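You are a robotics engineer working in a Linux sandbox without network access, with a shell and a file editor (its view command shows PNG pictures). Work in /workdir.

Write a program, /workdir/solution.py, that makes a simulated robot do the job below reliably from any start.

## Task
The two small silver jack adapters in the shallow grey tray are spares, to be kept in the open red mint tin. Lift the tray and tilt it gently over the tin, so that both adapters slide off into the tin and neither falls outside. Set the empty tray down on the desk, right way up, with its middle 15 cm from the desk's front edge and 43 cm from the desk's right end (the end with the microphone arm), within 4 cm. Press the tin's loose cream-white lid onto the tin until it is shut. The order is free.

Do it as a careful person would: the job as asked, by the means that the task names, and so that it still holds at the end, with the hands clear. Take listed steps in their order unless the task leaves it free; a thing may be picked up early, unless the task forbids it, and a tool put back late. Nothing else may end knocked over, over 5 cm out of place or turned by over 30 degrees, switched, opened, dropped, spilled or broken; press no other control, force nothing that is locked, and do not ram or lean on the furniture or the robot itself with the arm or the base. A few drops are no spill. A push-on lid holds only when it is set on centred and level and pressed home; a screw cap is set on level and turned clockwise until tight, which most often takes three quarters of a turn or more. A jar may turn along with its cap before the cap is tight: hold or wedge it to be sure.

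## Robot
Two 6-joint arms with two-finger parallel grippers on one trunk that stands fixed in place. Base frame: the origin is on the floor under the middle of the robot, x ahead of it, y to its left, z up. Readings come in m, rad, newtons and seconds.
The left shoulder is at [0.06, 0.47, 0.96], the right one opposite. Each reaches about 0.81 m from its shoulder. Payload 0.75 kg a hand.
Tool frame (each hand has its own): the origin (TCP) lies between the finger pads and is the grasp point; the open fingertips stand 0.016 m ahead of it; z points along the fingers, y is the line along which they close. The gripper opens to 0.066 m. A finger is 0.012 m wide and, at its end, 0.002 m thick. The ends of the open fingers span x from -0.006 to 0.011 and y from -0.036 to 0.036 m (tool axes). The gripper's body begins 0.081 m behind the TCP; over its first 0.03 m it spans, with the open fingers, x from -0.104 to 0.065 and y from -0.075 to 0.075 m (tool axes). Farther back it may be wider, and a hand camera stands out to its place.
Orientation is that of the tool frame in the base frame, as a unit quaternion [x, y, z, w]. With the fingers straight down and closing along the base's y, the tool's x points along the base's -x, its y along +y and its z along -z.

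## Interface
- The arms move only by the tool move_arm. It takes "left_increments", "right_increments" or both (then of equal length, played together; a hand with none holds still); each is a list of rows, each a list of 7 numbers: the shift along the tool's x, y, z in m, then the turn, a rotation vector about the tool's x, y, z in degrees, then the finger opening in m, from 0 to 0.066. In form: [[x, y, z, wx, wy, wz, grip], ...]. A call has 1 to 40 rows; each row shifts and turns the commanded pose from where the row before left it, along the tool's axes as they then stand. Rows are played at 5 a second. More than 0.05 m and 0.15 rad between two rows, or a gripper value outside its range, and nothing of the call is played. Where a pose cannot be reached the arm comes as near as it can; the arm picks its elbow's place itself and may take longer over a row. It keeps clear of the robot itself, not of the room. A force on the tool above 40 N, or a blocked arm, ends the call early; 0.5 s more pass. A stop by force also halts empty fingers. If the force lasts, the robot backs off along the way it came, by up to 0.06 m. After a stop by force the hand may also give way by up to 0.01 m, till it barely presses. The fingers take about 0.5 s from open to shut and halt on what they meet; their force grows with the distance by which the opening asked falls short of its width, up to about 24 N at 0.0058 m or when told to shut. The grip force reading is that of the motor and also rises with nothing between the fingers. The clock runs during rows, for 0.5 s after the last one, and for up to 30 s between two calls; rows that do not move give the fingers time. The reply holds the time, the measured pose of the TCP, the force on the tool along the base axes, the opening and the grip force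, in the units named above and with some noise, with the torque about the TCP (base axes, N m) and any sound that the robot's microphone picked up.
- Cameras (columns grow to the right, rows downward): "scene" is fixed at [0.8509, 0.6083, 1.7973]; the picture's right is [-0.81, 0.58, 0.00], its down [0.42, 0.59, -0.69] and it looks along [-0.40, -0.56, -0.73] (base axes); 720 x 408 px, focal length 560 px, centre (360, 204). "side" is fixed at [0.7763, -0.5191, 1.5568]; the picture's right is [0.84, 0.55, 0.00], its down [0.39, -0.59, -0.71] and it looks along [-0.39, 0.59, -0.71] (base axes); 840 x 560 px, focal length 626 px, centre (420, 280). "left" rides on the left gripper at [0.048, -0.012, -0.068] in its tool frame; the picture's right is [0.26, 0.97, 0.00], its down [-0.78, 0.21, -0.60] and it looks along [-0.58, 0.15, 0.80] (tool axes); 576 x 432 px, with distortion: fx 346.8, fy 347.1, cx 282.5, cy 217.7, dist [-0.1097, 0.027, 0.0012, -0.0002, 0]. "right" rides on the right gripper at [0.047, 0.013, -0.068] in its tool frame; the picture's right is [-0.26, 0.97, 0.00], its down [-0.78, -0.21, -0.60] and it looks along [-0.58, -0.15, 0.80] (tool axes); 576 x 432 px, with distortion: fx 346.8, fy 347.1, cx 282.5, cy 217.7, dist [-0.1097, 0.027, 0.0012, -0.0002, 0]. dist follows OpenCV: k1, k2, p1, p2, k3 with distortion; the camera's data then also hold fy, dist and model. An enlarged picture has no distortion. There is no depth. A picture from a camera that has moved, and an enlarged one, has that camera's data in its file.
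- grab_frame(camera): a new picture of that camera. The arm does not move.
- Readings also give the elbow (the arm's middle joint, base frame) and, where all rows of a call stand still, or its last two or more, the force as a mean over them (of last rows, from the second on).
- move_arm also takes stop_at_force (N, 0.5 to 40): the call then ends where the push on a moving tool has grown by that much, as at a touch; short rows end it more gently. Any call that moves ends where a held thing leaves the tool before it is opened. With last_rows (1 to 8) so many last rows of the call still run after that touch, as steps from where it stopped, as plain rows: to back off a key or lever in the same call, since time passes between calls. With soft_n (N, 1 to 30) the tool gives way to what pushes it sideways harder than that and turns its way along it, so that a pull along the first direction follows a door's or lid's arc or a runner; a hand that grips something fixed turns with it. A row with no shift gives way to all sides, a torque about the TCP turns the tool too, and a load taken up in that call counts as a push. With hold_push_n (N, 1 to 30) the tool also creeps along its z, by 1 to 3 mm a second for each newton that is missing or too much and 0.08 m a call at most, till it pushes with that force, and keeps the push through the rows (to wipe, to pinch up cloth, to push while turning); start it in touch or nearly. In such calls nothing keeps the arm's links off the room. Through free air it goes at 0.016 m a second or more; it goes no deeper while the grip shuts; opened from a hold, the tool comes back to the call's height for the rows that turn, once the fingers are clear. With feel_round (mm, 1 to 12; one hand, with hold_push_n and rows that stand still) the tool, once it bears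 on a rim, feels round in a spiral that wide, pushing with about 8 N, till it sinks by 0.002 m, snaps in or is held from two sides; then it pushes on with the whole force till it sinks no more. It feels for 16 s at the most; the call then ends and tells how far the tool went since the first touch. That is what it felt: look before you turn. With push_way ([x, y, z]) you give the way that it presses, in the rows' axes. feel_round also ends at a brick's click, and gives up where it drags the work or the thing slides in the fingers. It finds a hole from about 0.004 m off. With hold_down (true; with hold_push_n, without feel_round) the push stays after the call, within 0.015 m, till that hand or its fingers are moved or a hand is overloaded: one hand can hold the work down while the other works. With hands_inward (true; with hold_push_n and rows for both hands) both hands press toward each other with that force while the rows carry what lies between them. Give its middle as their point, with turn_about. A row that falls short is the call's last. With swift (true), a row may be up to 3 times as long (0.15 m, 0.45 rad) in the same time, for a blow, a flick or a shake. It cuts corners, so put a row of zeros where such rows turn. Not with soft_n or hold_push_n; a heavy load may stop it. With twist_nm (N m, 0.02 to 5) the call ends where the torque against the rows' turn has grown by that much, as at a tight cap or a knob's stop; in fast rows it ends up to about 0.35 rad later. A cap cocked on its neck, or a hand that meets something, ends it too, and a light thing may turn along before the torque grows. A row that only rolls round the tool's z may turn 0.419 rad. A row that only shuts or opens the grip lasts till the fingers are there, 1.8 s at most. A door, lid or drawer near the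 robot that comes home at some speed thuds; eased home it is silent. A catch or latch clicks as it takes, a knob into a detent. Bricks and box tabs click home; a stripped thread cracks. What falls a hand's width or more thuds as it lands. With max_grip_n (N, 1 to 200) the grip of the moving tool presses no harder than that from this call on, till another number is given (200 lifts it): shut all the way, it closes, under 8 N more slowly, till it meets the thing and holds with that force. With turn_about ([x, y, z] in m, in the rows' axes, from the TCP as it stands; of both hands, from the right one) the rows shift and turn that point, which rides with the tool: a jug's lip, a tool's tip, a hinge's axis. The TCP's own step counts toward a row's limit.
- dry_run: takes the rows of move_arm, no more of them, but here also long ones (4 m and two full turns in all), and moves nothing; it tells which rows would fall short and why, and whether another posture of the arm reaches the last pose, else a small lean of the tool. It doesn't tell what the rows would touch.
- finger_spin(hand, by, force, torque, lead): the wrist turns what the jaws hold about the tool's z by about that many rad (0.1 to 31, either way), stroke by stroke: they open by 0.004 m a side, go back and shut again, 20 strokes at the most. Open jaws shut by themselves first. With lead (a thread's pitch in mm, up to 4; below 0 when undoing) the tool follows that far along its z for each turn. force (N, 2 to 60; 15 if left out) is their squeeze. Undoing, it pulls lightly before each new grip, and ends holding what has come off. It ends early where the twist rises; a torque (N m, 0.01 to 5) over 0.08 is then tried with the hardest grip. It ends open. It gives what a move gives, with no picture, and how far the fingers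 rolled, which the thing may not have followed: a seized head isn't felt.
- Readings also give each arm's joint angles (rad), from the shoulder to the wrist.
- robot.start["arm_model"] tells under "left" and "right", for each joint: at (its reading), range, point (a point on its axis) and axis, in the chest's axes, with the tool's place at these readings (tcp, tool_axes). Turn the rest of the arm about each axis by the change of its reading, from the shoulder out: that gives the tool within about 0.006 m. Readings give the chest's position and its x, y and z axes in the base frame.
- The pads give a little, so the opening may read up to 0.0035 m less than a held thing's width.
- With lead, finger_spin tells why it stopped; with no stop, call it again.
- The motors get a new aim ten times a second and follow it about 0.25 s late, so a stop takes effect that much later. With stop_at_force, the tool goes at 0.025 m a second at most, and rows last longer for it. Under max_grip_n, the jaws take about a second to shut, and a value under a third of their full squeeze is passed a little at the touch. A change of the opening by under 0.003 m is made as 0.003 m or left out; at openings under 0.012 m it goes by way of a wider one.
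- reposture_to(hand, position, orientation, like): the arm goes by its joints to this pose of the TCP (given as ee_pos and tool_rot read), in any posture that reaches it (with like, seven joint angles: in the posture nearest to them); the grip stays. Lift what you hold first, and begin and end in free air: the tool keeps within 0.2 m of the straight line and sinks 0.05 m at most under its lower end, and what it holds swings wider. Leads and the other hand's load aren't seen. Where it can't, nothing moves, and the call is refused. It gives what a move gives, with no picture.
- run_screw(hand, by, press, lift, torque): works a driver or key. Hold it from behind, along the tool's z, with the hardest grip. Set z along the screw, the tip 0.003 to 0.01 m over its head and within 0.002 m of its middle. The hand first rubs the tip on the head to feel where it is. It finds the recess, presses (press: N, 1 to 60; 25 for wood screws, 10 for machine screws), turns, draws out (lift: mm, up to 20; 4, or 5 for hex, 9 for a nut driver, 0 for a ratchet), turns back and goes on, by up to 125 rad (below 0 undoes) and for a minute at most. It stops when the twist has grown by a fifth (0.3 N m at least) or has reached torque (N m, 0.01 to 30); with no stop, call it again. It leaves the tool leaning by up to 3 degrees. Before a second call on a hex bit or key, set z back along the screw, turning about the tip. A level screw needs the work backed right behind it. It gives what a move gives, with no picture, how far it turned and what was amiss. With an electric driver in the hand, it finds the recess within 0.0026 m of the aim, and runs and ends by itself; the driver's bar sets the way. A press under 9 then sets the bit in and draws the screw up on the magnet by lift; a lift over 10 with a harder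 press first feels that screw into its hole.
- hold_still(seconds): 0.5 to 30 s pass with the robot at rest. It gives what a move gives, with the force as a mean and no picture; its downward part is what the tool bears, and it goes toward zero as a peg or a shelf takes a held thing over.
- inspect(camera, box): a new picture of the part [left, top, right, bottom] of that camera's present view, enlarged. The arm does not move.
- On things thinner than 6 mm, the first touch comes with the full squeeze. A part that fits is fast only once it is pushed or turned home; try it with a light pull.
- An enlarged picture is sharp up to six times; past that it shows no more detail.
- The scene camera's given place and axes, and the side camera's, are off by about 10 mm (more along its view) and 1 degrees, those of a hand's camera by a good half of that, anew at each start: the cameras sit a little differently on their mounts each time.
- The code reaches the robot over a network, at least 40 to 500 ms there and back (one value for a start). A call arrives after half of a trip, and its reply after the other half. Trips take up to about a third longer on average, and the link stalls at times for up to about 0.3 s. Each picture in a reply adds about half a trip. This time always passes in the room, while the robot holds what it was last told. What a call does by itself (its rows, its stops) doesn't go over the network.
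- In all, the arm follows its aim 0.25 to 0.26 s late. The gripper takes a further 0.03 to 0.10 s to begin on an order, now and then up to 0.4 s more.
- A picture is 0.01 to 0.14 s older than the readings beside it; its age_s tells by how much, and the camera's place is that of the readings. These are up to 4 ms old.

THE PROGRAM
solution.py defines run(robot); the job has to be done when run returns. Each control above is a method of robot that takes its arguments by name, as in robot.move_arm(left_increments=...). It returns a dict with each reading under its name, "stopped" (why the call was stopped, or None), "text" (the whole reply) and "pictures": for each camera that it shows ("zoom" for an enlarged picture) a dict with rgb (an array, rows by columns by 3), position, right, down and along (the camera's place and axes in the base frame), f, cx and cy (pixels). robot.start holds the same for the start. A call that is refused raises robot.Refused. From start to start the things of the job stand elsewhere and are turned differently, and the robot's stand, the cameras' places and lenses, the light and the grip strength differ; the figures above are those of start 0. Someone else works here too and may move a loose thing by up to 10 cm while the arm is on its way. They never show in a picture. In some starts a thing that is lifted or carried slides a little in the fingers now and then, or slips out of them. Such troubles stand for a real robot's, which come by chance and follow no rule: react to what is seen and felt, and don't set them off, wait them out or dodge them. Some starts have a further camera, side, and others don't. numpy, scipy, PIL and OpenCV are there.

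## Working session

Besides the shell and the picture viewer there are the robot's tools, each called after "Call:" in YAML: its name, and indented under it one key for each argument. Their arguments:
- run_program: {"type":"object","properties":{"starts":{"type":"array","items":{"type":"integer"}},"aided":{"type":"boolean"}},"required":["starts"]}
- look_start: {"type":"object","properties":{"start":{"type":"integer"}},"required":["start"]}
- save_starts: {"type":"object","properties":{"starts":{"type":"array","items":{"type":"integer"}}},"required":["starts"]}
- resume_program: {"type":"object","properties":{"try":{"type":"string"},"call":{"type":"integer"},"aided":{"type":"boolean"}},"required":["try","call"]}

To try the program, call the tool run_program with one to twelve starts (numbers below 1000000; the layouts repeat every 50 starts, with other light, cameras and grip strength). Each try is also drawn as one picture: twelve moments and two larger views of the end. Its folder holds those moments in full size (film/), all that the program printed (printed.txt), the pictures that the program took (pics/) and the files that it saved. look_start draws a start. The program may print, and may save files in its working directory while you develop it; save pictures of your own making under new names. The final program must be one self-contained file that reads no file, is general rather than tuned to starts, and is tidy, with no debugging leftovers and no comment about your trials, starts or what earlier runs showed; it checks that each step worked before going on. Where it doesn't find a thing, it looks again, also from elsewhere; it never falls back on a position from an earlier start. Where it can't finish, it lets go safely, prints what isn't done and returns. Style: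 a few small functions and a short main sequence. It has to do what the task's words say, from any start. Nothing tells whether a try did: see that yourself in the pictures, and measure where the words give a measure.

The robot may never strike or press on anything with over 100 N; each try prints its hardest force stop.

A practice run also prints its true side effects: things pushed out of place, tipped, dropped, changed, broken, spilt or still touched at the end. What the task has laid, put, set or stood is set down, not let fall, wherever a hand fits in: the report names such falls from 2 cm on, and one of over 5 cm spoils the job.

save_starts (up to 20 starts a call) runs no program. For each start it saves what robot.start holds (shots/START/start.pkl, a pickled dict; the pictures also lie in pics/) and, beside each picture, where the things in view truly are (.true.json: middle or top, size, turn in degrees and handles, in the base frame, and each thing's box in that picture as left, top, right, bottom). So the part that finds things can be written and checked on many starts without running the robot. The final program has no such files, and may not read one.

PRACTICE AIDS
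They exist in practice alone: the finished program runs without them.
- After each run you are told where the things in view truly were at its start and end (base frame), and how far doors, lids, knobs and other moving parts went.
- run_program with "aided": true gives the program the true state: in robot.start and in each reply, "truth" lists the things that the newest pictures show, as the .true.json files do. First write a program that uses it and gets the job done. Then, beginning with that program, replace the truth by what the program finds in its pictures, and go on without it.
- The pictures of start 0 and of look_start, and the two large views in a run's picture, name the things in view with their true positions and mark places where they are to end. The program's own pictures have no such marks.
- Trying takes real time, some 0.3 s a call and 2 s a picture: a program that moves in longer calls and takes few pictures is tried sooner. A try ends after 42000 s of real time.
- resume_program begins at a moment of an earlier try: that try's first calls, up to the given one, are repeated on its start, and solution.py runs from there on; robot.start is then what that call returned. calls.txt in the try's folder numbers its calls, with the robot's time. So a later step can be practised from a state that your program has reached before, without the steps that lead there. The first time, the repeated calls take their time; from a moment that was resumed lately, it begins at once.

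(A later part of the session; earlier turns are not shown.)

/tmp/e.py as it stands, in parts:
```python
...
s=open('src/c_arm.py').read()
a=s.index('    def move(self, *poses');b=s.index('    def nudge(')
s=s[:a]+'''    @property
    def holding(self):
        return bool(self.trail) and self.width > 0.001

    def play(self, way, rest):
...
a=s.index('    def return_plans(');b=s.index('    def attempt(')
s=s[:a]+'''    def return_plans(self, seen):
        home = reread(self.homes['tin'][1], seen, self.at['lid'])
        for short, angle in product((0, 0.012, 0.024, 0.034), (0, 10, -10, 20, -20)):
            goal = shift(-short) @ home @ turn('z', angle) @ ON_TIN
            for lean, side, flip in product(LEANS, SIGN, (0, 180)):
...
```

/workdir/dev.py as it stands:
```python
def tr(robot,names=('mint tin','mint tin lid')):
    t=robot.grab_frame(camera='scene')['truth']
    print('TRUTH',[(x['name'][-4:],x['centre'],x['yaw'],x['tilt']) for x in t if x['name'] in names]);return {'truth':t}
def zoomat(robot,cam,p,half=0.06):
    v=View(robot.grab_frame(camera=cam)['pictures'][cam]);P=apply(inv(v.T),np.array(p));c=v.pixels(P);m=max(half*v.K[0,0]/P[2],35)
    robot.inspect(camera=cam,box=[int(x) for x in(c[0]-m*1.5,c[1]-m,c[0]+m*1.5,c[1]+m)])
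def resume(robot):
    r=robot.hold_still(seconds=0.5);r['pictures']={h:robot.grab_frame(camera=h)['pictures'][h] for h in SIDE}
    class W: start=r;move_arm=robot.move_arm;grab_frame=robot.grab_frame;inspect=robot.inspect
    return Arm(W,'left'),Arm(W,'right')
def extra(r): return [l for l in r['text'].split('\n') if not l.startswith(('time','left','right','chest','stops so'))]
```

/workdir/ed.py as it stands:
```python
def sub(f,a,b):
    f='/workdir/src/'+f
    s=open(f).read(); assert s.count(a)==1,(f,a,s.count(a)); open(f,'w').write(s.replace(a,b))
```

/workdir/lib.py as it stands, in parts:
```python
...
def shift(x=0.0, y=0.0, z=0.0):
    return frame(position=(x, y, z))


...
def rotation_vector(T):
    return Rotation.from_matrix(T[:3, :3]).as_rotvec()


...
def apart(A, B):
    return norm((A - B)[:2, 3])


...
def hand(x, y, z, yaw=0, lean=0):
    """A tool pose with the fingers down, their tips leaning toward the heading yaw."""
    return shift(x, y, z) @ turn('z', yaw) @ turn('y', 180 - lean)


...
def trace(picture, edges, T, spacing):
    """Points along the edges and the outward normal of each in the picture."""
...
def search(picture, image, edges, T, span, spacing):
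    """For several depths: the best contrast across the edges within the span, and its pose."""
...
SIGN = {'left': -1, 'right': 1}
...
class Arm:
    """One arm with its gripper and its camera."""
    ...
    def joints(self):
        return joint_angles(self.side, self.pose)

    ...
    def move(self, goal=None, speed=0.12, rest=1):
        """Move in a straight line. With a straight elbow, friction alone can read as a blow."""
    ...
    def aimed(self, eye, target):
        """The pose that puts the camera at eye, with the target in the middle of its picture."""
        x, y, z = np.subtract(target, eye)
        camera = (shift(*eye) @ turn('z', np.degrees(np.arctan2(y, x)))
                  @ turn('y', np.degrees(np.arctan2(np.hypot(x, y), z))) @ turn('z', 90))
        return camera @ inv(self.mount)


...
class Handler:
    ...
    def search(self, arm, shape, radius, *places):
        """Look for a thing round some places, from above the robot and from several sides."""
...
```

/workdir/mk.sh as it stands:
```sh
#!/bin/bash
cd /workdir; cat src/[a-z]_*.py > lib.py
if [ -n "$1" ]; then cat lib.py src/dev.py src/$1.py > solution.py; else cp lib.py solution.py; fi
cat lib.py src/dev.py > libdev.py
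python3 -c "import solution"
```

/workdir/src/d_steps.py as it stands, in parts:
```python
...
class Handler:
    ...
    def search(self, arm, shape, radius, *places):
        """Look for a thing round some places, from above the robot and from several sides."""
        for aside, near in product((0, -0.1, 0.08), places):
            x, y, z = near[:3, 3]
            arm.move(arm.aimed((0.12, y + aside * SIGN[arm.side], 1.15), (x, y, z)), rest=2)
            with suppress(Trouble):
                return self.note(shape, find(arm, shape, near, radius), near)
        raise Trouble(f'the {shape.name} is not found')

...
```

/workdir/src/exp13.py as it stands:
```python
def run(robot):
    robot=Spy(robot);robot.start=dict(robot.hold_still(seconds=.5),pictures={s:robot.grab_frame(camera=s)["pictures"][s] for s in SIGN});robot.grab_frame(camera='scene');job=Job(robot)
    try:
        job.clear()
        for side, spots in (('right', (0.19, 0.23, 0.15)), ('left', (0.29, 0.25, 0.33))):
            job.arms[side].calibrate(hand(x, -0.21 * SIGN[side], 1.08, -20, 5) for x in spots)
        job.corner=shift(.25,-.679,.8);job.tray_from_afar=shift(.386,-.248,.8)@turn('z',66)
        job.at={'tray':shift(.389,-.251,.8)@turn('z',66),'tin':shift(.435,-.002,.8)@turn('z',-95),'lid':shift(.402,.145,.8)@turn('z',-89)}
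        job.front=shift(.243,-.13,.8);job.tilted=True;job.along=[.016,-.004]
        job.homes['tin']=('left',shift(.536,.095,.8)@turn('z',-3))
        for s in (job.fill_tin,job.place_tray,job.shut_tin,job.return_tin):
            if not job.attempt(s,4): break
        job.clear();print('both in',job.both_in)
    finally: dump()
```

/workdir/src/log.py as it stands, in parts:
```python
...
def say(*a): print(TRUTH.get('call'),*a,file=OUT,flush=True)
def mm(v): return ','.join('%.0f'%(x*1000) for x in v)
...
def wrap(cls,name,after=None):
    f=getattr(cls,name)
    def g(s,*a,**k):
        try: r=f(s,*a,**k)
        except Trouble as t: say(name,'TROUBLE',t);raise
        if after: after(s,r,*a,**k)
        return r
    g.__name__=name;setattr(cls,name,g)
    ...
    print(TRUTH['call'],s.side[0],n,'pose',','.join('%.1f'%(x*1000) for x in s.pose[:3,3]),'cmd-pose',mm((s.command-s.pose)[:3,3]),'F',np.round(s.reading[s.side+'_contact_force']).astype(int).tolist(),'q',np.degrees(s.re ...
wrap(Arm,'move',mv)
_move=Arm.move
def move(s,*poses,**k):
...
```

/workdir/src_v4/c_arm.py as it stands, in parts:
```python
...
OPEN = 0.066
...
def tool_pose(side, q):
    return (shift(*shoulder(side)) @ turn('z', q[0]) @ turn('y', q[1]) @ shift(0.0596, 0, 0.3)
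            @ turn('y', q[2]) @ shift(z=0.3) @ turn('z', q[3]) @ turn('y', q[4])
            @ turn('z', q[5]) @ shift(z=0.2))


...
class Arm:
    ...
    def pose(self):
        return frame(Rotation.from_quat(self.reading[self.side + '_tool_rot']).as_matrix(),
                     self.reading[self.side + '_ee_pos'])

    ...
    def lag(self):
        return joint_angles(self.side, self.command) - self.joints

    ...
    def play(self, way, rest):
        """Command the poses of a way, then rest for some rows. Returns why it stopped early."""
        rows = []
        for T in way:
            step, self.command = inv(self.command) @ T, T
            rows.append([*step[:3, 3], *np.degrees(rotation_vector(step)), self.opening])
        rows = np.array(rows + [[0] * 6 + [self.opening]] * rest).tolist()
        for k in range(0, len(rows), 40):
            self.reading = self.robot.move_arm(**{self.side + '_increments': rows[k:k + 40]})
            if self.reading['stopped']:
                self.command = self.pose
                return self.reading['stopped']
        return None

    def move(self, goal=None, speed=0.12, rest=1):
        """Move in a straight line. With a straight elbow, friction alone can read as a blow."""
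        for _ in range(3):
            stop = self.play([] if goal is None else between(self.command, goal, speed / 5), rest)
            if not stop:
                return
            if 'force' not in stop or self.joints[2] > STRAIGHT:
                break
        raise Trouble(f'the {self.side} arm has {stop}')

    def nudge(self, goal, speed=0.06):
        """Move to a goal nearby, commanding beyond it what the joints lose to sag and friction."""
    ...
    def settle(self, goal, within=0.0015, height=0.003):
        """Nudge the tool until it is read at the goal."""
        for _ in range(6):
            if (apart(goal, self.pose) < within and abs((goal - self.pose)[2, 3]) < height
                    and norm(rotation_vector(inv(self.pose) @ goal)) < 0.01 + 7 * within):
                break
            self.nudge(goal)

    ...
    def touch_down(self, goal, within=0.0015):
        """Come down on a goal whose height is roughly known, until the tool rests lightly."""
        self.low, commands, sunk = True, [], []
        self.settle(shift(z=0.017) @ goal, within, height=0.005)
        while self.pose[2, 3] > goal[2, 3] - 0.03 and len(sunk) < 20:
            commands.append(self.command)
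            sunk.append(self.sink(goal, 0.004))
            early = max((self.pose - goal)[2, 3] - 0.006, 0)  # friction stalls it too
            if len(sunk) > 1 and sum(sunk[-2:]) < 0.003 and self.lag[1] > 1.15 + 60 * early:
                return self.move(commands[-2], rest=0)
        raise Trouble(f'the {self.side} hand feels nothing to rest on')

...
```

```bash
cd /workdir; awk '{split($7,a,","); if (sqrt(a[1]^2+a[2]^2)>18) print}' runs/038_start25/moves.txt | head -5 | cut -c1-170; awk '{split($7,a,","); if (sqrt(a[1]^2+a[2]^2)>22) print}' runs/039_start1/moves.txt runs/038_start38/moves.txt | cut -c1-170; cat > src/exp14.py <<'E'
def run(robot):
    robot.start=dict(robot.hold_still(seconds=.5),pictures={s:robot.grab_frame(camera=s)["pictures"][s] for s in SIGN});arm=Arm(robot,'right')
    def rep(t): print(t,'cmd-pose',((arm.command-arm.pose)[:3,3]*1000).round(1),'q',arm.joints.round(),arm.reading['stopped'],'|',arm.reading['text'].split('\n')[0][:400],[k for k in arm.reading if not k.startswith(('left','right'))])
    home=hand(.2,-.25,1.1,20,0);arm.move(home);rep('home')
    arm.move(arm.aimed((.12,.09,1.15),(.43,0,.8)),rest=2);rep('far');print(arm.reading['text'][:900])
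    arm.move(home);rep('home')
    arm.reading=robot.reposture_to(hand='right',position=home[:3,3].tolist(),orientation=Rotation.from_matrix(home[:3,:3]).as_quat().tolist());arm.command=home;rep('repost')
    arm.move(shift(y=-.05)@home);rep('a');arm.move(home);rep('b')
E
./mk.sh exp14
```

```text
454 r search<examine<confirm pose 165.7,28.0,1099.9 cmd-pose -0,33,-2 F [-1, -7, -2] q [82, 41, 0, 18, -11, 118, 68] lag [-0.3, 5.6, -7.0, 2.3, 3.9, 7.5] w 0.066
458 r search<examine<confirm pose 170.0,26.9,1091.5 cmd-pose -0,30,11 F [3, 20, 9] q [83, 41, 0, 21, -17, 117, 68] lag [-0.5, 5.2, -9.3, 1.9, 5.0, 6.3] w 0.066
462 r park<clear<attempt pose 264.4,-302.4,967.4 cmd-pose -44,22,3 F [10, 10, 4] q [38, -25, 0, 134, 2, 55, -10] lag [14.2, -2.8, 1.3, -5.5, 2.7, 24.0] w 0.066
463 r examine<confirm<take pose 371.3,-101.3,1001.4 cmd-pose -18,13,-4 F [-12, -14, -6] q [49, 11, 0, 90, 1, 58, -8] lag [3.5, 0.8, -0.7, -2.4, 1.3, 11.6] w 0.066
467 r search<examine<confirm pose 174.3,-43.6,1094.8 cmd-pose -8,36,2 F [-3, -21, -13] q [79, 15, 0, 63, -8, 99, 55] lag [0.9, 10.4, -16.9, 1.9, 8.0, 7.7] w 0.066
86 r nudge<sink<touch_down pose 430.7,-24.6,880.8 cmd-pose -14,-20,-58 F [14, 13, 29] q [41, 34, 0, 85, 45, 39, -73] lag [-0.2, 4.2, 2.1, -3.0, 0.7, 0.5] w 0.049
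87 r nudge<sink<touch_down pose 430.5,-25.5,880.0 cmd-pose -16,-22,-60 F [11, 14, 29] q [41, 34, 0, 85, 44, 40, -73] lag [-0.3, 4.4, 2.3, -2.8, 1.1, 0.4] w 0.0487
293 l nudge<sink<press pose 411.1,-9.1,897.1 cmd-pose -14,18,-66 F [-2, 3, 32] q [54, 35, 0, 74, 1, 45, -2] lag [-0.1, 5.1, 2.1, 0.3, 1.0, -0.2] w 0.0
294 l press<g<press_lid pose 411.1,-9.1,897.1 cmd-pose -14,18,-66 F [-2, 2, 33] q [54, 35, 0, 74, 1, 45, -2] lag [-0.1, 5.1, 2.2, 0.2, 1.0, -0.0] w 0.0
```

Call:
resume_program:
  try: "039_start8"
  call: 123
  aided: true

```text
start 8: the program ran to its end; ended at 242 s after 9 calls; force stops 0; side effects: blank tray was dropped, not set down; picture: runs/042_start8/film.png
truly, at the start (base frame, m): badge blank tray middle [0.4, -0.13, 0.807], turned -90.0 degrees; mint tin middle [0.53, 0.101, 0.835], turned 176.0 degrees; jack adapter middle [0.4, -0.146, 0.809], turned -90.0 degrees; jack adapter middle [0.409, -0.121, 0.809], turned -90.0 degrees; studio desk top [0.42, 0.04, 0.8], turned -90.0 degrees; microphone boom middle [0.422, -0.286, 1.223], turned to 45.0 degrees (shut -5.0, open 45.0); mint tin lid middle [0.4, 0.15, 0.806], turned -90.0 degrees; gate pedal footswitch middle [0.566, -0.142, 0.847], slid to -0.0 (shut 0.0, open 0.004); headphones middle [0.421, 0.395, 0.842], turned -70.0 degrees; chorus pedal footswitch middle [0.596, -0.067, 0.847], slid to -0.0 (shut 0.0, open 0.004); preamp power switch middle [0.632, -0.239, 0.911], turned to 38.0 degrees (shut 0.0, open 38.0); gate pedal middle [0.6, -0.145, 0.82], turned -95.0 degrees
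truly, at the end (base frame, m): badge blank tray middle [0.397, -0.38, 0.807], turned -119.0 degrees; mint tin middle [0.431, 0.006, 0.835], turned 84.0 degrees; jack adapter middle [0.43, -0.368, 0.808], turned -84.0 degrees; jack adapter middle [0.329, -0.288, 0.804], turned -103.0 degrees; studio desk top [0.42, 0.04, 0.8], turned -90.0 degrees; headphones middle [0.421, 0.395, 0.842], turned -70.0 degrees; microphone boom middle [0.422, -0.286, 1.223], turned to 45.0 degrees (shut -5.0, open 45.0); mint tin lid middle [0.4, 0.15, 0.806], turned -90.0 degrees; microphone arm middle [0.295, -0.579, 0.965], turned to -20.0 degrees (shut -20.0, open 80.0); space bar middle [0.267, 0.16, 0.678], slid to -0.0 (shut 0.0, open 0.002); headphone lead middle [0.395, 0.573, 0.808]; computer keyboard middle [0.309, 0.12, 0.667], turned -90.0 degrees; right alt key middle [0.267, 0.084, 0.678], slid to -0.0 (shut 0.0, open 0.002); right control key middle [0.267, 0.054, 0.678], slid to -0.0 (shut 0.0, open 0.002)
truly, parts that move: microphone boom turns from -5 (shut) to 45 (open) degrees: 45 at the start, 45 to 45 on the way, 45 at the end; gate pedal footswitch slides from 0 (shut) to 4 (open) mm: -0 at the start, -0 to -0 on the way, -0 at the end; chorus pedal footswitch slides from 0 (shut) to 4 (open) mm: -0 at the start, -0 to -0 on the way, -0 at the end; preamp power switch turns from 0 (shut) to 38 (open) degrees: 38 at the start, 38 to 38 on the way, 38 at the end; microphone arm turns from -20 (shut) to 80 (open) degrees: -20 at the start, -20 to -20 on the way, -20 at the end; preamp phantom switch turns from 0 (shut) to 38 (open) degrees: -0 at the start, -0 to -0 on the way, -0 at the end; preamp pad switch turns from 0 (shut) to 38 (open) degrees: -0 at the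 start, -0 to -0 on the way, -0 at the end; preamp gain knob turns from 0 (shut) to 270 (open) degrees: 0 at the start, 0 to 0 on the way, 0 at the end
home cmd-pose [ 0.6  3.1 -6.1] q [ 57. -19. 101.  -0.  98.  37.] None | time_s: 229.4 ['stopped', 'text', 'time_s', 'chest position', 'chest axes', 'truth', 'pictures']
far cmd-pose [-5.2 53.8 -7.7] q [ 79.  42.  17.  -6. 120.  73.] None | time_s: 232.8 ['stopped', 'text', 'time_s', 'chest position', 'chest axes', 'truth', 'pictures']
time_s: 232.8
left_ee_pos: [0.2379, 0.3, 1.0211]
left_tool_rot: [0.341, 0.936, -0.036, 0.083]
left_contact_force: [2.9, -2.9, -0.8]
left_moment: [-0.18, -0.14, 0.01]
left_width: 0.0659
left_gripper_force: 0.1
left_joint angles: [0.764, -0.489, 0.0, 2.176, -0.002, 1.272, 0.066]
left_elbow: [-0.0041, 0.5312, 1.253]
right_ee_pos: [0.1786, 0.0212, 1.0948]
right_tool_rot: [-0.022, 0.999, -0.009, 0.045]
right_contact_force: [-1.6, -15.6, -6.7]
right_moment: [0.39, -0.02, 0.13]
right_width: 0.0659
right_gripper_force: 0.0
right_joint angles: [1.37, 0.745, 0.0, 0.288, -0.106, 2.105, 1.271]
right_elbow: [0.1089, -0.2281, 1.1401]
right hand out of reach, approached as far as the arm can: row 12 (row 12: joint 5 at its end (1 is at the shoulder); short by 0.007 m and 0.0 rad)
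right joints allow a turn about the tool's z of: [1.745, -4.189]
chest position: [-0.0001, -0.0, 0.96]
chest axes: [[1.0, 0.
home cmd-pose [-25.4  46.7  -3.6] q [ 46. -22. 104.   1.  98.  22.] None | time_s: 237.0 ['stopped', 'text', 'time_s', 'chest position', 'chest axes', 'truth', 'pictures']
repost cmd-pose [1.1 4.1 4.3] q [ 57. -18. 102.  -0.  97.  37.] None | time_s: 238.4 ['stopped', 'text', 'time_s', 'chest position', 'chest axes', 'truth', 'pictures']
a cmd-pose [-2.1 -3.6  4.1] q [ 51. -25. 107.  -0.  98.  31.] None | time_s: 240.3 ['stopped', 'text', 'time_s', 'chest position', 'chest axes', 'truth', 'pictures']
b cmd-pose [1.3 4.1 3.2] q [ 57. -18. 102.  -0.  97.  37.] None | time_s: 242.0 ['stopped', 'text', 'time_s', 'chest position', 'chest axes', 'truth', 'pictures']
```

```bash
cd /workdir; awk '$1>=64 && $1<=95' runs/039_start1/trace.txt | cut -c1-150;  awk '$1>=70 && $1<=92' runs/039_start1/moves.txt | cut -c1-170
```

```text
64 #15 measure_desk tray 0.74 487,-244,790/1,0,66 G 2,0,-10 E -2,-1,-10/0
66 #17 marks 2,-18
66 DESK 337,-675,800/0,0,0 tray rel 150,431,-0/0,0,66 true 149,437
69 #18 examine tin 0.80 583,4,795/-0,1,19 G -17,-8,-5 E 5,1,-5/-0
71 #19 take tin 0.61 585,1,796/0,1,19 G 2,-3,1 E 7,-2,-4/-0
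75 grip right 0.0487
75 took tin right lean 40 to 430,-0,800/0,0,85
88 touch right 1,2,23 29
95 #20 examine tin 0.97 434,0,792/1,1,86 G -5,6,-8 E 7,4,-8/4
70 r take<g<carry pose 544.6,-8.0,908.3 cmd-pose 2,-0,-1 F [-17, -21, 0] q [49, 48, 0, 52, -24, 48, 41] lag [-0.0, 0.4, -0.3, -0.7, -0.0, 0.5] w 0.0661
72 r nudge<settle<take pose 558.3,-7.6,884.7 cmd-pose 4,-0,0 F [-18, -19, 1] q [48, 52, 0, 48, -24, 48, 40] lag [-0.1, 0.5, -0.6, -1.0, -0.3, 0.5] w 0.0661
73 r nudge<settle<take pose 560.5,-7.1,886.8 cmd-pose 4,-1,1 F [-14, -16, 2] q [48, 53, 0, 47, -24, 48, 40] lag [-0.2, 0.3, -0.4, -0.7, -0.5, 0.8] w 0.0661
74 r nudge<settle<take pose 560.6,-7.0,857.3 cmd-pose 2,-3,-6 F [2, 3, 6] q [48, 54, 0, 49, -26, 44, 43] lag [-0.2, 0.4, 0.3, -0.7, -0.4, 0.5] w 0.0661
75 r set_fingers<grip<g pose 560.7,-7.2,856.1 cmd-pose 2,-3,-5 F [-2, -3, 6] q [48, 55, 0, 50, -26, 44, 43] lag [-0.2, 0.4, 0.2, -0.6, -0.2, 0.4] w 0.0487
76 r nudge<settle<lift pose 559.1,-8.8,867.1 cmd-pose 5,2,36 F [0, 1, -9] q [48, 54, 0, 48, -24, 47, 41] lag [-0.2, -2.7, -0.5, -0.3, 0.2, 0.1] w 0.0502
77 r nudge<settle<lift pose 561.1,-7.2,884.8 cmd-pose 4,1,33 F [20, 23, -4] q [48, 53, 0, 48, -24, 47, 41] lag [-0.0, -2.5, -0.3, -0.9, -0.0, 0.7] w 0.049
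78 r lift<carry<ready_tin pose 561.5,-6.8,887.1 cmd-pose 4,1,30 F [21, 23, -4] q [48, 52, 0, 48, -24, 47, 41] lag [-0.0, -2.3, -0.2, -0.8, 0.0, 0.6] w 0.049
79 r nudge<follow<carry pose 429.7,-25.1,889.3 cmd-pose 1,-2,14 F [14, 14, -4] q [41, 33, 0, 84, 44, 41, -71] lag [-0.2, -1.8, 0.6, 0.1, -0.1, -0.6] w 0.0487
80 r nudge<settle<touch_down pose 428.8,-28.2,882.6 cmd-pose -1,-2,-17 F [-9, -8, 10] q [41, 33, 0, 85, 45, 40, -74] lag [0.1, 1.6, 0.0, -0.7, -0.3, 0.2] w 0.0487
81 r nudge<settle<touch_down pose 429.4,-26.5,882.5 cmd-pose -1,-2,-23 F [-11, -13, 15] q [41, 33, 0, 85, 45, 40, -73] lag [0.2, 2.5, -0.6, -1.3, -0.1, 0.5] w 0.0487
82 r nudge<settle<touch_down pose 430.8,-24.2,882.1 cmd-pose -3,-5,-31 F [-15, -15, 18] q [41, 34, 0, 85, 45, 40, -73] lag [0.1, 2.9, 0.1, -1.3, -0.2, -0.1] w 0.0487
83 r nudge<settle<touch_down pose 430.9,-24.0,882.1 cmd-pose -6,-9,-40 F [-10, -10, 22] q [41, 34, 0, 84, 45, 40, -73] lag [0.0, 3.3, 1.0, -1.4, -0.5, -0.4] w 0.0487
84 r nudge<settle<touch_down pose 431.0,-23.9,881.9 cmd-pose -9,-13,-48 F [7, 2, 29] q [41, 34, 0, 85, 45, 40, -73] lag [-0.0, 3.7, 1.5, -1.9, -0.4, -0.3] w 0.0487
85 r nudge<settle<touch_down pose 431.2,-24.0,881.6 cmd-pose -12,-17,-55 F [3, 2, 30] q [41, 34, 0, 85, 45, 39, -73] lag [-0.1, 4.1, 1.9, -2.4, -0.1, 0.1] w 0.0487
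86 r nudge<sink<touch_down pose 430.7,-24.6,880.8 cmd-pose -14,-20,-58 F [14, 13, 29] q [41, 34, 0, 85, 45, 39, -73] lag [-0.2, 4.2, 2.1, -3.0, 0.7, 0.5] w 0.049
87 r nudge<sink<touch_down pose 430.5,-25.5,880.0 cmd-pose -16,-22,-60 F [11, 14, 29] q [41, 34, 0, 85, 44, 40, -73] lag [-0.3, 4.4, 2.3, -2.8, 1.1, 0.4] w 0.0487
88 r touch_down<g<put pose 430.3,-25.4,879.8 cmd-pose -11,-15,-53 F [6, 5, 29] q [41, 34, 0, 85, 44, 40, -73] lag [-0.2, 4.1, 1.9, -1.4, -0.2, -0.5] w 0.0487
89 r set_fingers<put<carry pose 419.9,-37.1,834.3 cmd-pose -0,-3,-7 F [1, 1, 4] q [41, 37, 0, 86, 43, 40, -73] lag [-0.2, 0.5, 0.4, -0.2, -0.3, -0.2] w 0.0658
90 r nudge<settle<put pose 428.6,-27.5,905.5 cmd-pose 5,2,23 F [2, 3, -9] q [41, 31, 0, 83, 41, 43, -68] lag [-0.1, -1.9, -0.5, 0.1, -0.4, -0.2] w 0.0658
91 r put<carry<ready_tin pose 426.2,-36.3,913.7 cmd-pose 3,-2,16 F [15, 14, -6] q [41, 30, 0, 84, 40, 45, -68] lag [-0.3, -1.8, 0.2, -0.3, -0.2, 0.2] w 0.0658
92 r park<use<ready_tin pose 222.3,-279.9,969.6 cmd-pose -2,-0,0 F [10, 10, 0] q [52, -28, 0, 135, -3, 58, 13] lag [0.8, -0.4, 0.2, -0.6, 0.2, 1.3] w 0.0658
```

```bash
cd /workdir; cat > /tmp/e4.py <<'E'
from ed import sub
sub('c_arm.py',"""                return self.reading['stopped']
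        return None
""","""                return self.reading['stopped']
            if 'out of reach' in self.reading['text']:
                self.anchor()
                break
        return None

    def anchor(self):
        \"\"\"Command the present pose anew, since the robot has cut a move short.\"\"\"
        self.command, side = self.pose, self.side
        with suppress(self.robot.Refused):
            self.reading = self.robot.reposture_to(
                hand=side, position=self.reading[side + '_ee_pos'],
                orientation=self.reading[side + '_tool_rot'], like=self.reading[side + '_joint angles'])
""")
sub('c_arm.py','''        """Nudge the tool until it is read at the goal."""
        for _ in range(6):
            if (apart(goal, self.pose) < within and abs((goal - self.pose)[2, 3]) < height
                    and norm(rotation_vector(inv(self.pose) @ goal)) < 0.01 + 7 * within):
                break
''','''        """Nudge the tool until it is read at the goal, or bears on something above it."""
        for _ in range(6):
            rise = (goal - self.pose)[2, 3]
            if (apart(goal, self.pose) < within and abs(rise) < height
                    and norm(rotation_vector(inv(self.pose) @ goal)) < 0.01 + 7 * within):
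                break
            if rise < 0 and self.lag[1] > 2:
                break
''')
sub('c_arm.py',"""        self.low, commands, sunk = True, [], []
""","""        self.low, sunk = True, []
""")
sub('c_arm.py',"""            commands.append(self.command)
""","")
sub('c_arm.py',"""                return self.move(commands[-2], rest=0)
""","""                eased = tool_pose(self.side, self.joints + 0.8 * self.lag / self.lag[1])
                return self.move(eased, rest=0)
""")
sub('d_steps.py',"""        for aside, near in product((0, -0.1, 0.08), places):
            x, y, z = near[:3, 3]
            arm.move(arm.aimed((0.12, y + aside * SIGN[arm.side], 1.15), (x, y, z)), rest=2)
""","""        arm.opening, sign = OPEN, SIGN[arm.side]
        for aside, near in product((0, -0.1, 0.06), places):
            eye = 0.12, sign * (min(sign * near[1, 3], -0.07) + aside), 1.15
            arm.move(arm.aimed(eye, near[:3, 3]), rest=2)
""")
sub('log.py',"wrap(Arm,'move',mv)","wrap(Arm,'move',mv)\nwrap(Arm,'anchor',lambda s,r:say('ANCHOR',s.side,mm(s.pose[:3,3]),mm((s.command-s.pose)[:3,3]),sys._getframe(6).f_code.co_name))")
E
PYTHONPATH=. python3 /tmp/e4.py; cat src/log.py src/exp13.py > src/tmp13.py; ./mk.sh tmp13
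grep -h "touch_down<g<" runs/039_start{3,15,28,31}/moves.txt | sed 's/.*lag \[[^,]*, \([^,]*\),.*/\1/' | sort -n | uniq -c | tr '\n' ' '; echo; grep -hv -E "sink|press|set_fingers" runs/039_start{3,15,28,31}/moves.txt runs/038_start{0,38,39}/moves.txt| sed 's/.*lag \[[^,]*, \([^,]*\),.*/\1/' | sort -n | tail -12 | tr '\n' ' '
```

```text
      1 0.1       1 0.3       4 0.4       4 0.5       3 0.6      13 0.7      11 0.8       3 0.9       1 1.0       1 1.3 
1.4 1.5 1.5 1.7 1.7 1.7 1.7 1.8 1.9 1.9 2.0 2.3 
```

Call:
resume_program:
  try: "039_start8"
  call: 121
  aided: true

```text
start 8: the program ran to its end; ended at 1284 s after 632 calls; force stops 1, the hardest at 47 N; side effects: none; picture: runs/043_start8/film.png
truly, at the start (base frame, m): badge blank tray middle [0.4, -0.13, 0.807], turned -90.0 degrees; mint tin middle [0.53, 0.101, 0.835], turned 176.0 degrees; jack adapter middle [0.4, -0.146, 0.809], turned -90.0 degrees; jack adapter middle [0.409, -0.121, 0.809], turned -90.0 degrees; studio desk top [0.42, 0.04, 0.8], turned -90.0 degrees; microphone boom middle [0.422, -0.286, 1.223], turned to 45.0 degrees (shut -5.0, open 45.0); mint tin lid middle [0.4, 0.15, 0.806], turned -90.0 degrees; gate pedal footswitch middle [0.566, -0.142, 0.847], slid to -0.0 (shut 0.0, open 0.004); headphones middle [0.421, 0.395, 0.842], turned -70.0 degrees; chorus pedal footswitch middle [0.596, -0.067, 0.847], slid to -0.0 (shut 0.0, open 0.004); preamp power switch middle [0.632, -0.239, 0.911], turned to 38.0 degrees (shut 0.0, open 38.0); gate pedal middle [0.6, -0.145, 0.82], turned -95.0 degrees
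truly, at the end (base frame, m): badge blank tray middle [0.387, -0.229, 0.807], turned -114.0 degrees; mint tin middle [0.536, 0.097, 0.835], turned 175.0 degrees; studio desk top [0.42, 0.04, 0.8], turned -90.0 degrees; headphones middle [0.421, 0.395, 0.842], turned -70.0 degrees; microphone arm middle [0.295, -0.579, 0.965], turned to -20.0 degrees (shut -20.0, open 80.0); microphone boom middle [0.422, -0.286, 1.223], turned to 45.0 degrees (shut -5.0, open 45.0); headphone lead middle [0.395, 0.573, 0.808]; right arrow key middle [0.267, -0.041, 0.678], slid to -0.0 (shut 0.0, open 0.002); mint tin lid middle [0.536, 0.097, 0.876], turned -5.0 degrees; gate pedal footswitch middle [0.566, -0.158, 0.847], slid to -0.0 (shut 0.0, open 0.004); down arrow key middle [0.267, -0.022, 0.678], slid to -0.0 (shut 0.0, open 0.002); computer keyboard middle [0.309, 0.12, 0.667], turned -90.0 degrees; left arrow key middle [0.267, -0.002, 0.678], slid to -0.0 (shut 0.0, open 0.002); preamp phantom switch middle [0.632, -0.285, 0.902], turned to -0.0 degrees (shut 0.0, open 38.0); preamp power switch middle [0.632, -0.239, 0.911], turned to 38.0 degrees (shut 0.0, open 38.0); right control key middle [0.267, 0.054, 0.678], slid to -0.0 (shut 0.0, open 0.002)
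truly, parts that move: microphone boom turns from -5 (shut) to 45 (open) degrees: 45 at the start, 45 to 45 on the way, 45 at the end; gate pedal footswitch slides from 0 (shut) to 4 (open) mm: -0 at the start, -0 to -0 on the way, -0 at the end; chorus pedal footswitch slides from 0 (shut) to 4 (open) mm: -0 at the start, -0 to -0 on the way, -0 at the end; preamp power switch turns from 0 (shut) to 38 (open) degrees: 38 at the start, 38 to 38 on the way, 38 at the end; microphone arm turns from -20 (shut) to 80 (open) degrees: -20 at the start, -20 to -20 on the way, -20 at the end; preamp phantom switch turns from 0 (shut) to 38 (open) degrees: -0 at the start, -0 to -0 on the way, -0 at the end; preamp pad switch turns from 0 (shut) to 38 (open) degrees: -0 at the start, -0 to -0 on the way, -0 at the end; preamp gain knob turns from 0 (shut) to 270 (open) degrees: 0 at the start, 0 to 0 on the way, 0 at the end
Trouble: the right arm has stopped in row 1 (right hand): the force on the tool passed its limit at 47 N (the readings are from after the stop); the commanded pose is now the measured one.
Trouble: the right arm has stopped in row 7 (right hand): the held thing left the tool; the commanded pose is now the measured one.
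Trouble: the adapters are not both seen in the tin.
both in True
```

```bash
cd /workdir; grep -vE "bar none|watch_tin|tilted|cal " runs/043_start8/trace.txt | cut -c1-140 | sed -n '8,100p' | grep -vE "examine|touch right [0-9-]*,[0-9-]*,[0-9-]* [0-9]$" | head -70
```

```text
34 touch_down TROUBLE the right arm has stopped in row 1 (right hand): the force on the tool passed its limit at 47 N (the readings are from
34 take TROUBLE the right arm has stopped in row 1 (right hand): the force on the tool passed its limit at 47 N (the readings are from after
40 #8 bar 327,-282,800/0,0,77
44 #10 marks 18,35
46 #11 bar 329,-283,800/0,0,74
58 touch right 1,-1,-5 15
59 grip right 0.0082
59 took adapter right lean 10 to 412,-354,800/0,0,63
87 #19 measure_desk tray 0.49 397,-376,802/-5,2,62 G 6,-5,2 E -0,6,2/1
88 #20 measure_desk tray 0.49 397,-376,803/-5,2,62 G 5,-5,3 E -1,6,3/1
91 #21 measure_desk tray 0.54 420,-380,766/-5,-1,63 G 23,-6,-34 E 23,2,-34/2
92 #22 measure_desk tray 0.54 420,-380,766/-5,-1,63 G 22,-6,-34 E 22,1,-34/2
95 #23 measure_desk tray 0.47 395,-377,804/-4,2,62 G 0,-6,4 E -3,4,4/1
96 #24 measure_desk tray 0.47 395,-377,803/-4,2,62 G 0,-6,3 E -2,5,3/1
96 measure_desk TROUBLE the tray and the edges of the desk are not seen together
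101 #26 take tray 0.23 401,-382,797/-0,-0,63 G 1,-5,1 E 4,-1,-3/2
111 touch right 2,1,-4 10
112 grip right 0.0023
112 took tray right lean 20 to 400,-249,800/0,0,65
123 touch right 2,1,0 10
129 #27 measure_desk tray 0.68 403,-239,789/-1,2,65 G 6,4,-11 E 5,12,-11/-0
131 #29 marks 28,33
131 DESK 241,-662,800/0,0,0 tray rel 162,423,0/0,0,65 true 158,429
139 #31 pour tin 0.98 433,13,796/-0,-0,-95 G -11,-12,-4 E 2,7,-4/1
144 #33 take tray 0.29 397,-250,796/0,-0,66 G -2,-3,-1 E -1,1,-4/1
154 touch right 0,1,-7 10
155 grip right 0.0023
155 took tray right lean 25 to 479,-5,947/-65,0,84
170 POUR 65 64 tin 431,6 lip -24,-12 gap 17 ad ['1,-23,104', '7,-20,96']
176 POUR 65 65 tin 431,6 lip -31,-12 gap 29 ad ['-5,-23,116', '1,-20,108']
182 POUR 70 70 tin 431,6 lip -29,-9 gap 27 ad ['-2,-19,115', '5,-17,107']
188 POUR 78 78 tin 431,6 lip -31,-13 gap 14 ad ['-5,-21,100', '1,-20,92']
190 STOP right elbow 100 stopped in row 7 (right hand): the held thing left the tool; the commanded pose 
190 move TROUBLE the right arm has stopped in row 7 (right hand): the held thing left the tool; the commanded pose is now the measured one
207 #49 measure_desk tray 0.22 297,-220,753/3,0,91 G 8,-22,-47 E -224,-206,-47/3
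208 #50 measure_desk tray 0.13 401,-184,815/-0,-2,64 G -2,17,15 E -120,-170,15/-24
211 #51 measure_desk tray 0.02 274,-165,813/0,-1,108 G -15,25,13 E -247,-151,13/20
212 #52 measure_desk tray 0.13 407,-186,790/-0,-1,62 G 13,15,-10 E -114,-172,-10/-26
215 #53 measure_desk tray 0.17 291,-232,769/2,-1,91 G 3,-0,-31 E -229,-218,-31/3
216 #54 measure_desk tray 0.13 393,-259,794/-1,-1,64 G -7,-13,-6 E -128,-245,-6/-24
216 measure_desk TROUBLE the tray and the edges of the desk are not seen together
223 #57 search tray 0.11 557,-5,788/-0,2,58 G 40,22,-12 E 36,9,-12/-30
224 #58 search tray 0.06 482,-215,784/0,1,1 G 19,5,-16 E -39,-201,-16/-87
227 #59 search tray 0.60 516,-3,796/0,-0,90 G 10,17,-4 E -5,11,-4/2
232 #61 take tray 0.31 527,-14,793/-0,-0,90 G 5,-5,-4 E 6,-0,-7/2
244 grip right 0.0023
244 took tray right lean 20 to 391,-232,800/0,0,65
262 #62 measure_desk tray 0.76 392,-218,789/-1,2,65 G 4,2,-11 E 5,12,-11/1
264 #64 marks -6,-20
264 DESK 242,-661,800/0,0,0 tray rel 150,443,-0/0,0,65 true 147,450
274 #67 take tin 0.67 415,23,798/0,-0,-109 G 0,-4,1 E 2,3,-2/1
277 grip right 0.0488
277 took tin right lean 20 to 430,-0,800/0,0,-95
302 #69 pour tin 0.98 432,3,796/-0,-0,-94 G -10,-11,-4 E 2,6,-4/2
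307 #71 take tray 0.29 387,-229,796/0,-0,66 G -2,-3,-1 E -0,1,-4/2
319 grip right 0.0023
319 took tray right lean 25 to 478,-16,947/-65,0,84
333 POUR 65 65 tin 430,-3 lip 16,-7 gap 32 ad ['10,-19,121', '-4,-14,113']
339 POUR 65 64 tin 430,-3 lip 6,-10 gap 26 ad ['1,-22,115', '-11,-17,107']
345 POUR 70 69 tin 430,-3 lip 8,-8 gap 24 ad ['4,-19,113', '-8,-15,105']
353 POUR 78 77 tin 430,-3 lip 6,-12 gap 17 ad ['2,-20,104', '-11,-17,96']
359 POUR 86 85 tin 430,-3 lip 5,-12 gap 4 ad ['-0,-18,90', '-12,-16,82']
366 POUR 86 85 tin 430,-3 lip 9,-10 gap 17 ad ['5,-16,103', '-8,-14,95']
372 POUR 93 93 tin 430,-3 lip 7,-11 gap 7 ad ['2,-15,92', '-12,-14,84']
379 POUR 100 101 tin 430,-3 lip 12,-10 gap 16 ad ['6,-12,102', '-7,-13,94']
385 POUR 107 107 tin 430,-3 lip 12,-11 gap 7 ad ['8,-11,94', '-6,-13,86']
391 POUR 114 114 tin 430,-3 lip 18,-10 gap 15 ad ['-7,14,8', '-6,-5,8']
397 POUR 120 120 tin 430,-3 lip 18,-9 gap 12 ad ['-7,14,8', '-6,-5,8']
417 MIC 73 measure_desk
420 #95 measure_desk tray 0.76 392,-216,789/-1,2,66 G 3,3,-11 E 5,13,-11/-0
```

View /workdir/runs/043_start8/film.png

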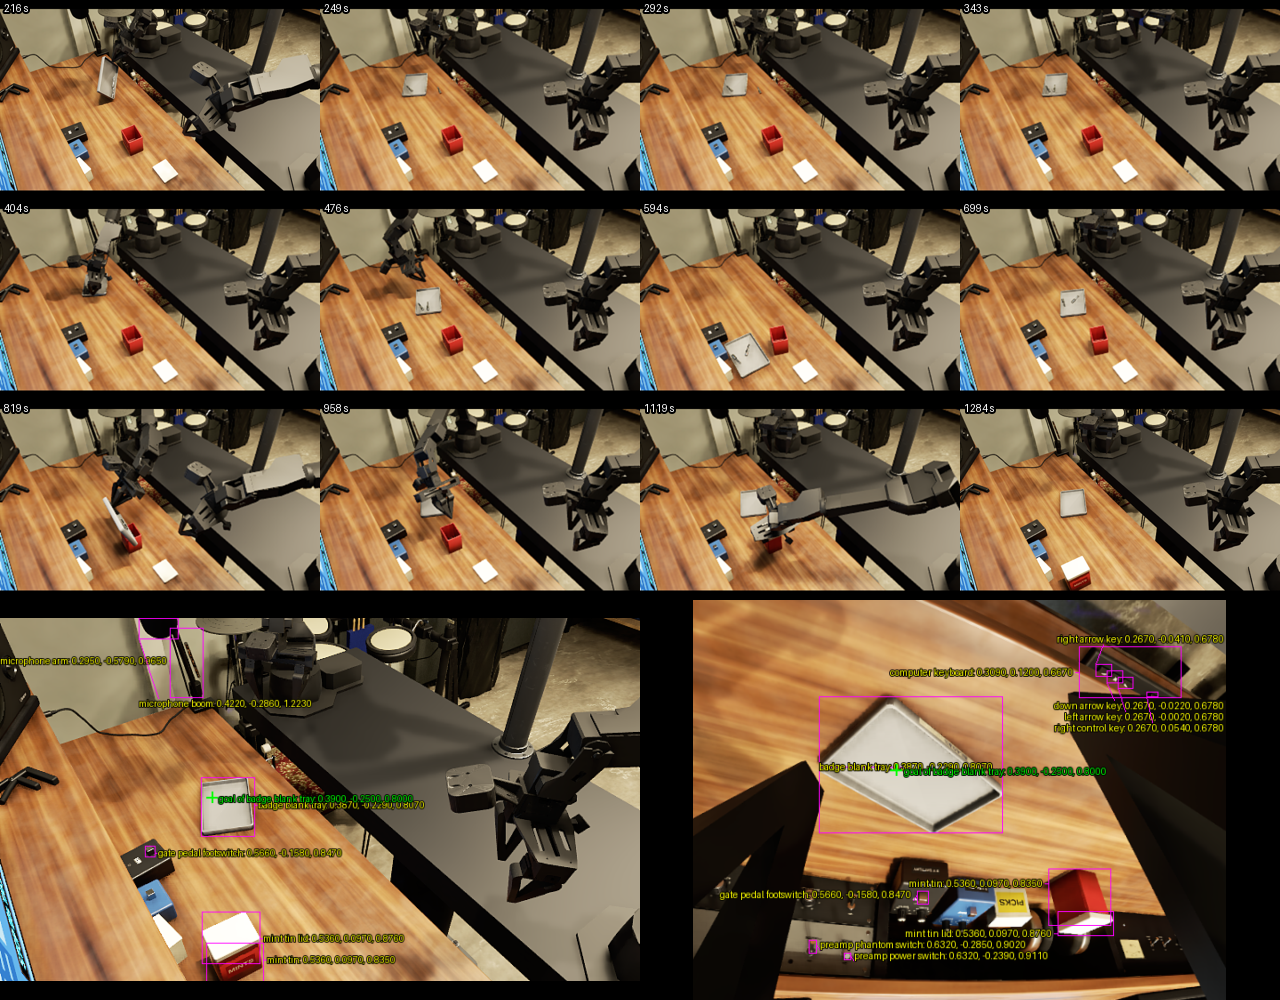

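```bash
cd /workdir; awk '($1>=25 && $1<=34)||($1>=346&&$1<=380)||($1>=414&&$1<=418)' runs/043_start8/moves.txt | grep -v " l " | cut -c1-165; awk '$1>=346 && $1<=392' runs/043_start8/trace.txt | grep -v POUR| cut -c1-120; grep -h MIC runs/03[6-9]*/trace.txt | sort | uniq -c | sort -k4 -n | head
```

```text
25 r nudge<settle<touch_down pose 330.1,-286.8,839.6 cmd-pose 3,4,-1 F [-10, -7, 4] q [30, 6, 0, 130, 11, 37, -53] lag [0.6, 0.6, -0.7, -0.6, -0.2, 1.2] w 0.0351
26 r nudge<settle<touch_down pose 329.4,-283.6,839.7 cmd-pose 2,3,-0 F [-10, -7, 2] q [30, 6, 0, 129, 11, 37, -52] lag [0.5, 0.4, -0.5, -0.5, -0.2, 1.0] w 0.0351
27 r nudge<sink<touch_down pose 329.0,-283.8,836.7 cmd-pose -2,-3,-5 F [3, 2, 8] q [30, 7, 0, 130, 12, 37, -52] lag [-0.1, 0.6, 0.5, -0.1, -0.4, -0.1] w 0.0351
28 r nudge<sink<touch_down pose 328.7,-284.9,832.6 cmd-pose -2,-2,-5 F [3, 2, 8] q [30, 7, 0, 130, 12, 36, -53] lag [-0.1, 0.6, 0.4, -0.1, -0.4, 0.1] w 0.0351
29 r nudge<sink<touch_down pose 329.1,-285.7,828.7 cmd-pose -3,-1,-5 F [4, 0, 8] q [30, 8, 0, 130, 12, 35, -53] lag [0.0, 0.6, 0.4, 0.1, -0.5, 0.1] w 0.0351
30 r nudge<sink<touch_down pose 329.4,-284.9,825.1 cmd-pose -3,-1,-5 F [4, 1, 8] q [30, 8, 0, 130, 12, 34, -53] lag [0.2, 0.6, 0.5, 0.2, -0.5, -0.2] w 0.0351
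31 r nudge<sink<touch_down pose 328.9,-285.3,820.6 cmd-pose -4,-1,-5 F [3, 1, 7] q [30, 9, 0, 131, 12, 33, -53] lag [0.3, 0.6, 0.3, -0.1, -0.3, 0.0] w 0.0351
32 r nudge<sink<touch_down pose 328.8,-285.0,817.5 cmd-pose -4,-0,-6 F [2, -1, 14] q [30, 10, 0, 131, 13, 33, -54] lag [0.3, 0.8, 0.4, 0.0, -0.5, -0.1] w 0.0347
33 r nudge<sink<touch_down pose 329.1,-285.0,817.3 cmd-pose -4,-0,-9 F [0, -5, 27] q [30, 10, 0, 131, 13, 33, -54] lag [0.4, 1.4, 0.6, 0.4, -1.3, -0.4] w 0.0347
347 r nudge<tilt_tray<pour pose 439.0,-69.5,950.7 cmd-pose -1,-1,15 F [10, 18, -4] q [62, 28, 0, 86, -59, 57, 97] lag [0.0, -2.0, 0.9, -0.8, -0.5, 1.2] w 0.0023
348 r nudge<settle<tilt_tray pose 438.9,-71.8,943.5 cmd-pose -0,-2,-4 F [-1, -4, 2] q [62, 29, 0, 86, -59, 58, 97] lag [-0.0, 0.2, 0.7, -0.6, -0.1, 1.4] w 0.0023
349 r nudge<settle<tilt_tray pose 439.4,-71.8,944.5 cmd-pose 1,2,21 F [0, -2, -10] q [62, 29, 0, 86, -59, 58, 98] lag [-0.1, -2.0, -0.3, 0.1, -0.4, 0.9] w 0.0023
355 r nudge<tilt_tray<pour pose 433.3,-70.2,935.0 cmd-pose -2,-2,-4 F [2, 1, 3] q [64, 31, 0, 90, -71, 59, 110] lag [0.2, -0.1, 1.1, -0.7, -0.2, 1.4] w 0.0023
361 r nudge<tilt_tray<pour pose 430.4,-70.7,936.5 cmd-pose -1,-0,16 F [9, 18, -6] q [64, 30, 0, 90, -71, 59, 109] lag [0.1, -2.2, 0.7, -0.2, -0.4, 0.7] w 0.0023
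362 r nudge<settle<tilt_tray pose 431.2,-67.9,942.9 cmd-pose 2,3,22 F [-1, 0, -12] q [64, 30, 0, 90, -70, 59, 109] lag [-0.1, -2.2, -0.3, -0.4, -0.3, 0.8] w 0.0023
368 r nudge<tilt_tray<pour pose 425.0,-67.4,936.2 cmd-pose -2,-2,-5 F [2, 4, 4] q [67, 32, 0, 92, -80, 64, 118] lag [0.2, 0.2, 0.8, -0.5, 0.1, 1.0] w 0.0023
374 r nudge<tilt_tray<pour pose 414.7,-64.1,937.4 cmd-pose -2,-1,-3 F [0, -2, 3] q [69, 35, 0, 93, -87, 70, 124] lag [0.2, 0.2, 0.4, -0.4, 0.2, 1.3] w 0.0023
375 r nudge<settle<tilt_tray pose 415.6,-63.0,940.1 cmd-pose -1,1,18 F [-2, -5, -8] q [69, 35, 0, 92, -87, 71, 125] lag [0.2, -1.9, -0.2, 0.1, 0.2, 1.0] w 0.0023
414 r set_fingers<put<pour pose 362.1,-297.5,819.6 cmd-pose -4,-2,-8 F [1, 0, 1] q [20, 26, 0, 107, 19, 67, 33] lag [0.2, 0.9, 0.6, -0.4, -0.9, 0.5] w 0.0273
415 r nudge<settle<put pose 361.6,-296.0,852.8 cmd-pose 4,0,8 F [-3, -2, -10] q [20, 22, 0, 106, 19, 72, 35] lag [-0.1, -1.4, 0.1, -0.2, -0.6, -0.3] w 0.0273
416 r put<pour<fill_tin pose 366.4,-298.8,866.8 cmd-pose 4,-2,6 F [-6, -1, -8] q [19, 22, 0, 103, 18, 77, 36] lag [-0.5, -1.2, 0.2, -0.1, -0.6, -0.3] w 0.0273
418 r measure_desk<g<fill_tin pose 145.3,-364.4,1193.1 cmd-pose -2,-1,1 F [4, 0, -11] q [60, -37, 0, 96, -7, 118, 42] lag [0.3, -0.7, 0.2, 0.1, -0.1, 0.4] w 0.0
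346 #78 tilt_tray tilted 0.91 474,-4,944/-70,1,85 G -1,1,0 E 5,-5,2/2
352 #79 watch_tin tin 0.92 437,-15,799/-0,1,85 G -7,14,-1 E 7,-11,-1/1
354 #80 tilt_tray tilted 0.84 472,-6,939/-77,1,84 G 0,1,2 E 6,-5,3/1
358 #81 watch_tin tin 0.76 436,-14,800/0,1,85 G -4,12,-0 E 7,-11,-0/1
360 #82 tilt_tray tilted 0.82 468,-8,925/-86,2,84 G -0,-3,-7 E 7,-7,1/1
365 #83 watch_tin tin 0.95 437,-15,800/-0,2,85 G -7,14,-0 E 6,-11,-0/1
367 #84 tilt_tray tilted 0.88 465,-3,939/-85,0,85 G 2,1,6 E 6,-7,2/1
371 #85 watch_tin tin 0.89 435,-17,800/2,-3,-97 G -15,18,-0 E 4,-12,-0/-1
373 #86 tilt_tray tilted 0.80 457,-6,929/-94,3,84 G 1,-5,-6 E 4,-7,3/1
378 #87 watch_tin tin 0.96 434,-15,801/-1,2,84 G -16,20,1 E 3,-11,1/0
380 #88 tilt_tray tilted 0.77 450,-1,940/-102,2,82 G -0,2,4 E 4,-8,1/0
384 #89 watch_tin tin 0.92 433,-15,801/-0,2,84 G -16,17,1 E 3,-11,1/0
386 #90 tilt_tray tilted 0.77 445,0,931/-107,2,84 G -1,-2,-6 E 4,-8,2/0
390 #91 watch_tin tin 0.95 433,-15,800/-0,2,84 G -16,17,0 E 3,-11,0/0
392 #92 tilt_tray tilted 0.78 440,6,938/-114,1,85 G 2,1,2 E 5,-8,1/1
      1 181 MIC 81 measure_desk
      1 203 MIC 85 measure_desk
      1 216 MIC 86 measure_desk
```

```bash
cd /workdir; cat > pours.py <<'E'
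import sys,glob,re
for f in sorted(sum([glob.glob(f'runs/{p}/trace.txt') for p in sys.argv[1:]],[])):
    rows=[l for l in open(f) if ' POUR ' in l];out=[]
    for l in rows:
        m=re.search(r'POUR (\d+) (\S+) tin (\S+) lip (\S+),(\S+) gap (\S+) ad (.*)',l);ad=[list(map(int,a.split(','))) for a in eval(m[7])]
        up=[a for a in ad if a[2]>60]
        if int(m[1])>=86: out.append(f"{m[1]}:g{m[6]},y{m[5]}"+('['+'/'.join(str(a[0]) for a in sorted(up,key=lambda a:-a[2]))+']' if up else ''))
    print(f[5:-10],' '.join(out))
E
python3 pours.py '038*' '039*' | cut -c1-260
```

```text
038_start0 86:g12,y-8[8/-20] 93:g10,y-10[-21] 100:g12,y-9[-21] 107:g12,y-11[-15] 114:g12,y-8 120:g11,y-8
038_start25 86:g8,y-11[4/-24] 86:g8,y-10[9/-19] 93:g12,y-10[13/-18] 100:g10,y-14[-21] 107:g13,y-12[-14] 114:g12,y-12 120:g12,y-14
038_start38 86:g10,y-9[5/-23] 93:g12,y-8[-22] 100:g13,y-10[-22] 107:g12,y-9[-16] 114:g11,y-9 120:g10,y-10
038_start39 86:g10,y-16[-1/-30] 93:g15,y-11[-24] 100:g13,y-12[-28] 107:g13,y-9[-21] 114:g14,y-9 120:g15,y-9
039_start1 86:g10,y-8[6/-25] 93:g9,y-8[-22] 100:g10,y-7[-24] 107:g16,y-7 114:g13,y-9 120:g13,y-10
039_start15 86:g13,y-12[15/-16] 93:g13,y-14[-16] 100:g12,y-11[-19] 107:g12,y-11[-12] 114:g15,y-9 120:g12,y-12
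039_start28 86:g8,y-10[4/-25] 93:g11,y-12[-22] 100:g10,y-12[-26] 107:g10,y-13[-19] 114:g13,y-12 120:g12,y-14
039_start3 86:g9,y-11[4/-25] 93:g6,y-12[-25] 93:g12,y-10[-24] 100:g9,y-12[-25] 107:g11,y-13[-18] 114:g11,y-13 120:g11,y-12
039_start31 86:g14,y-11[13/-15] 93:g10,y-9[-11] 100:g11,y-9[-18] 107:g9,y-12[-13] 114:g11,y-10 120:g11,y-11
039_start8 
```

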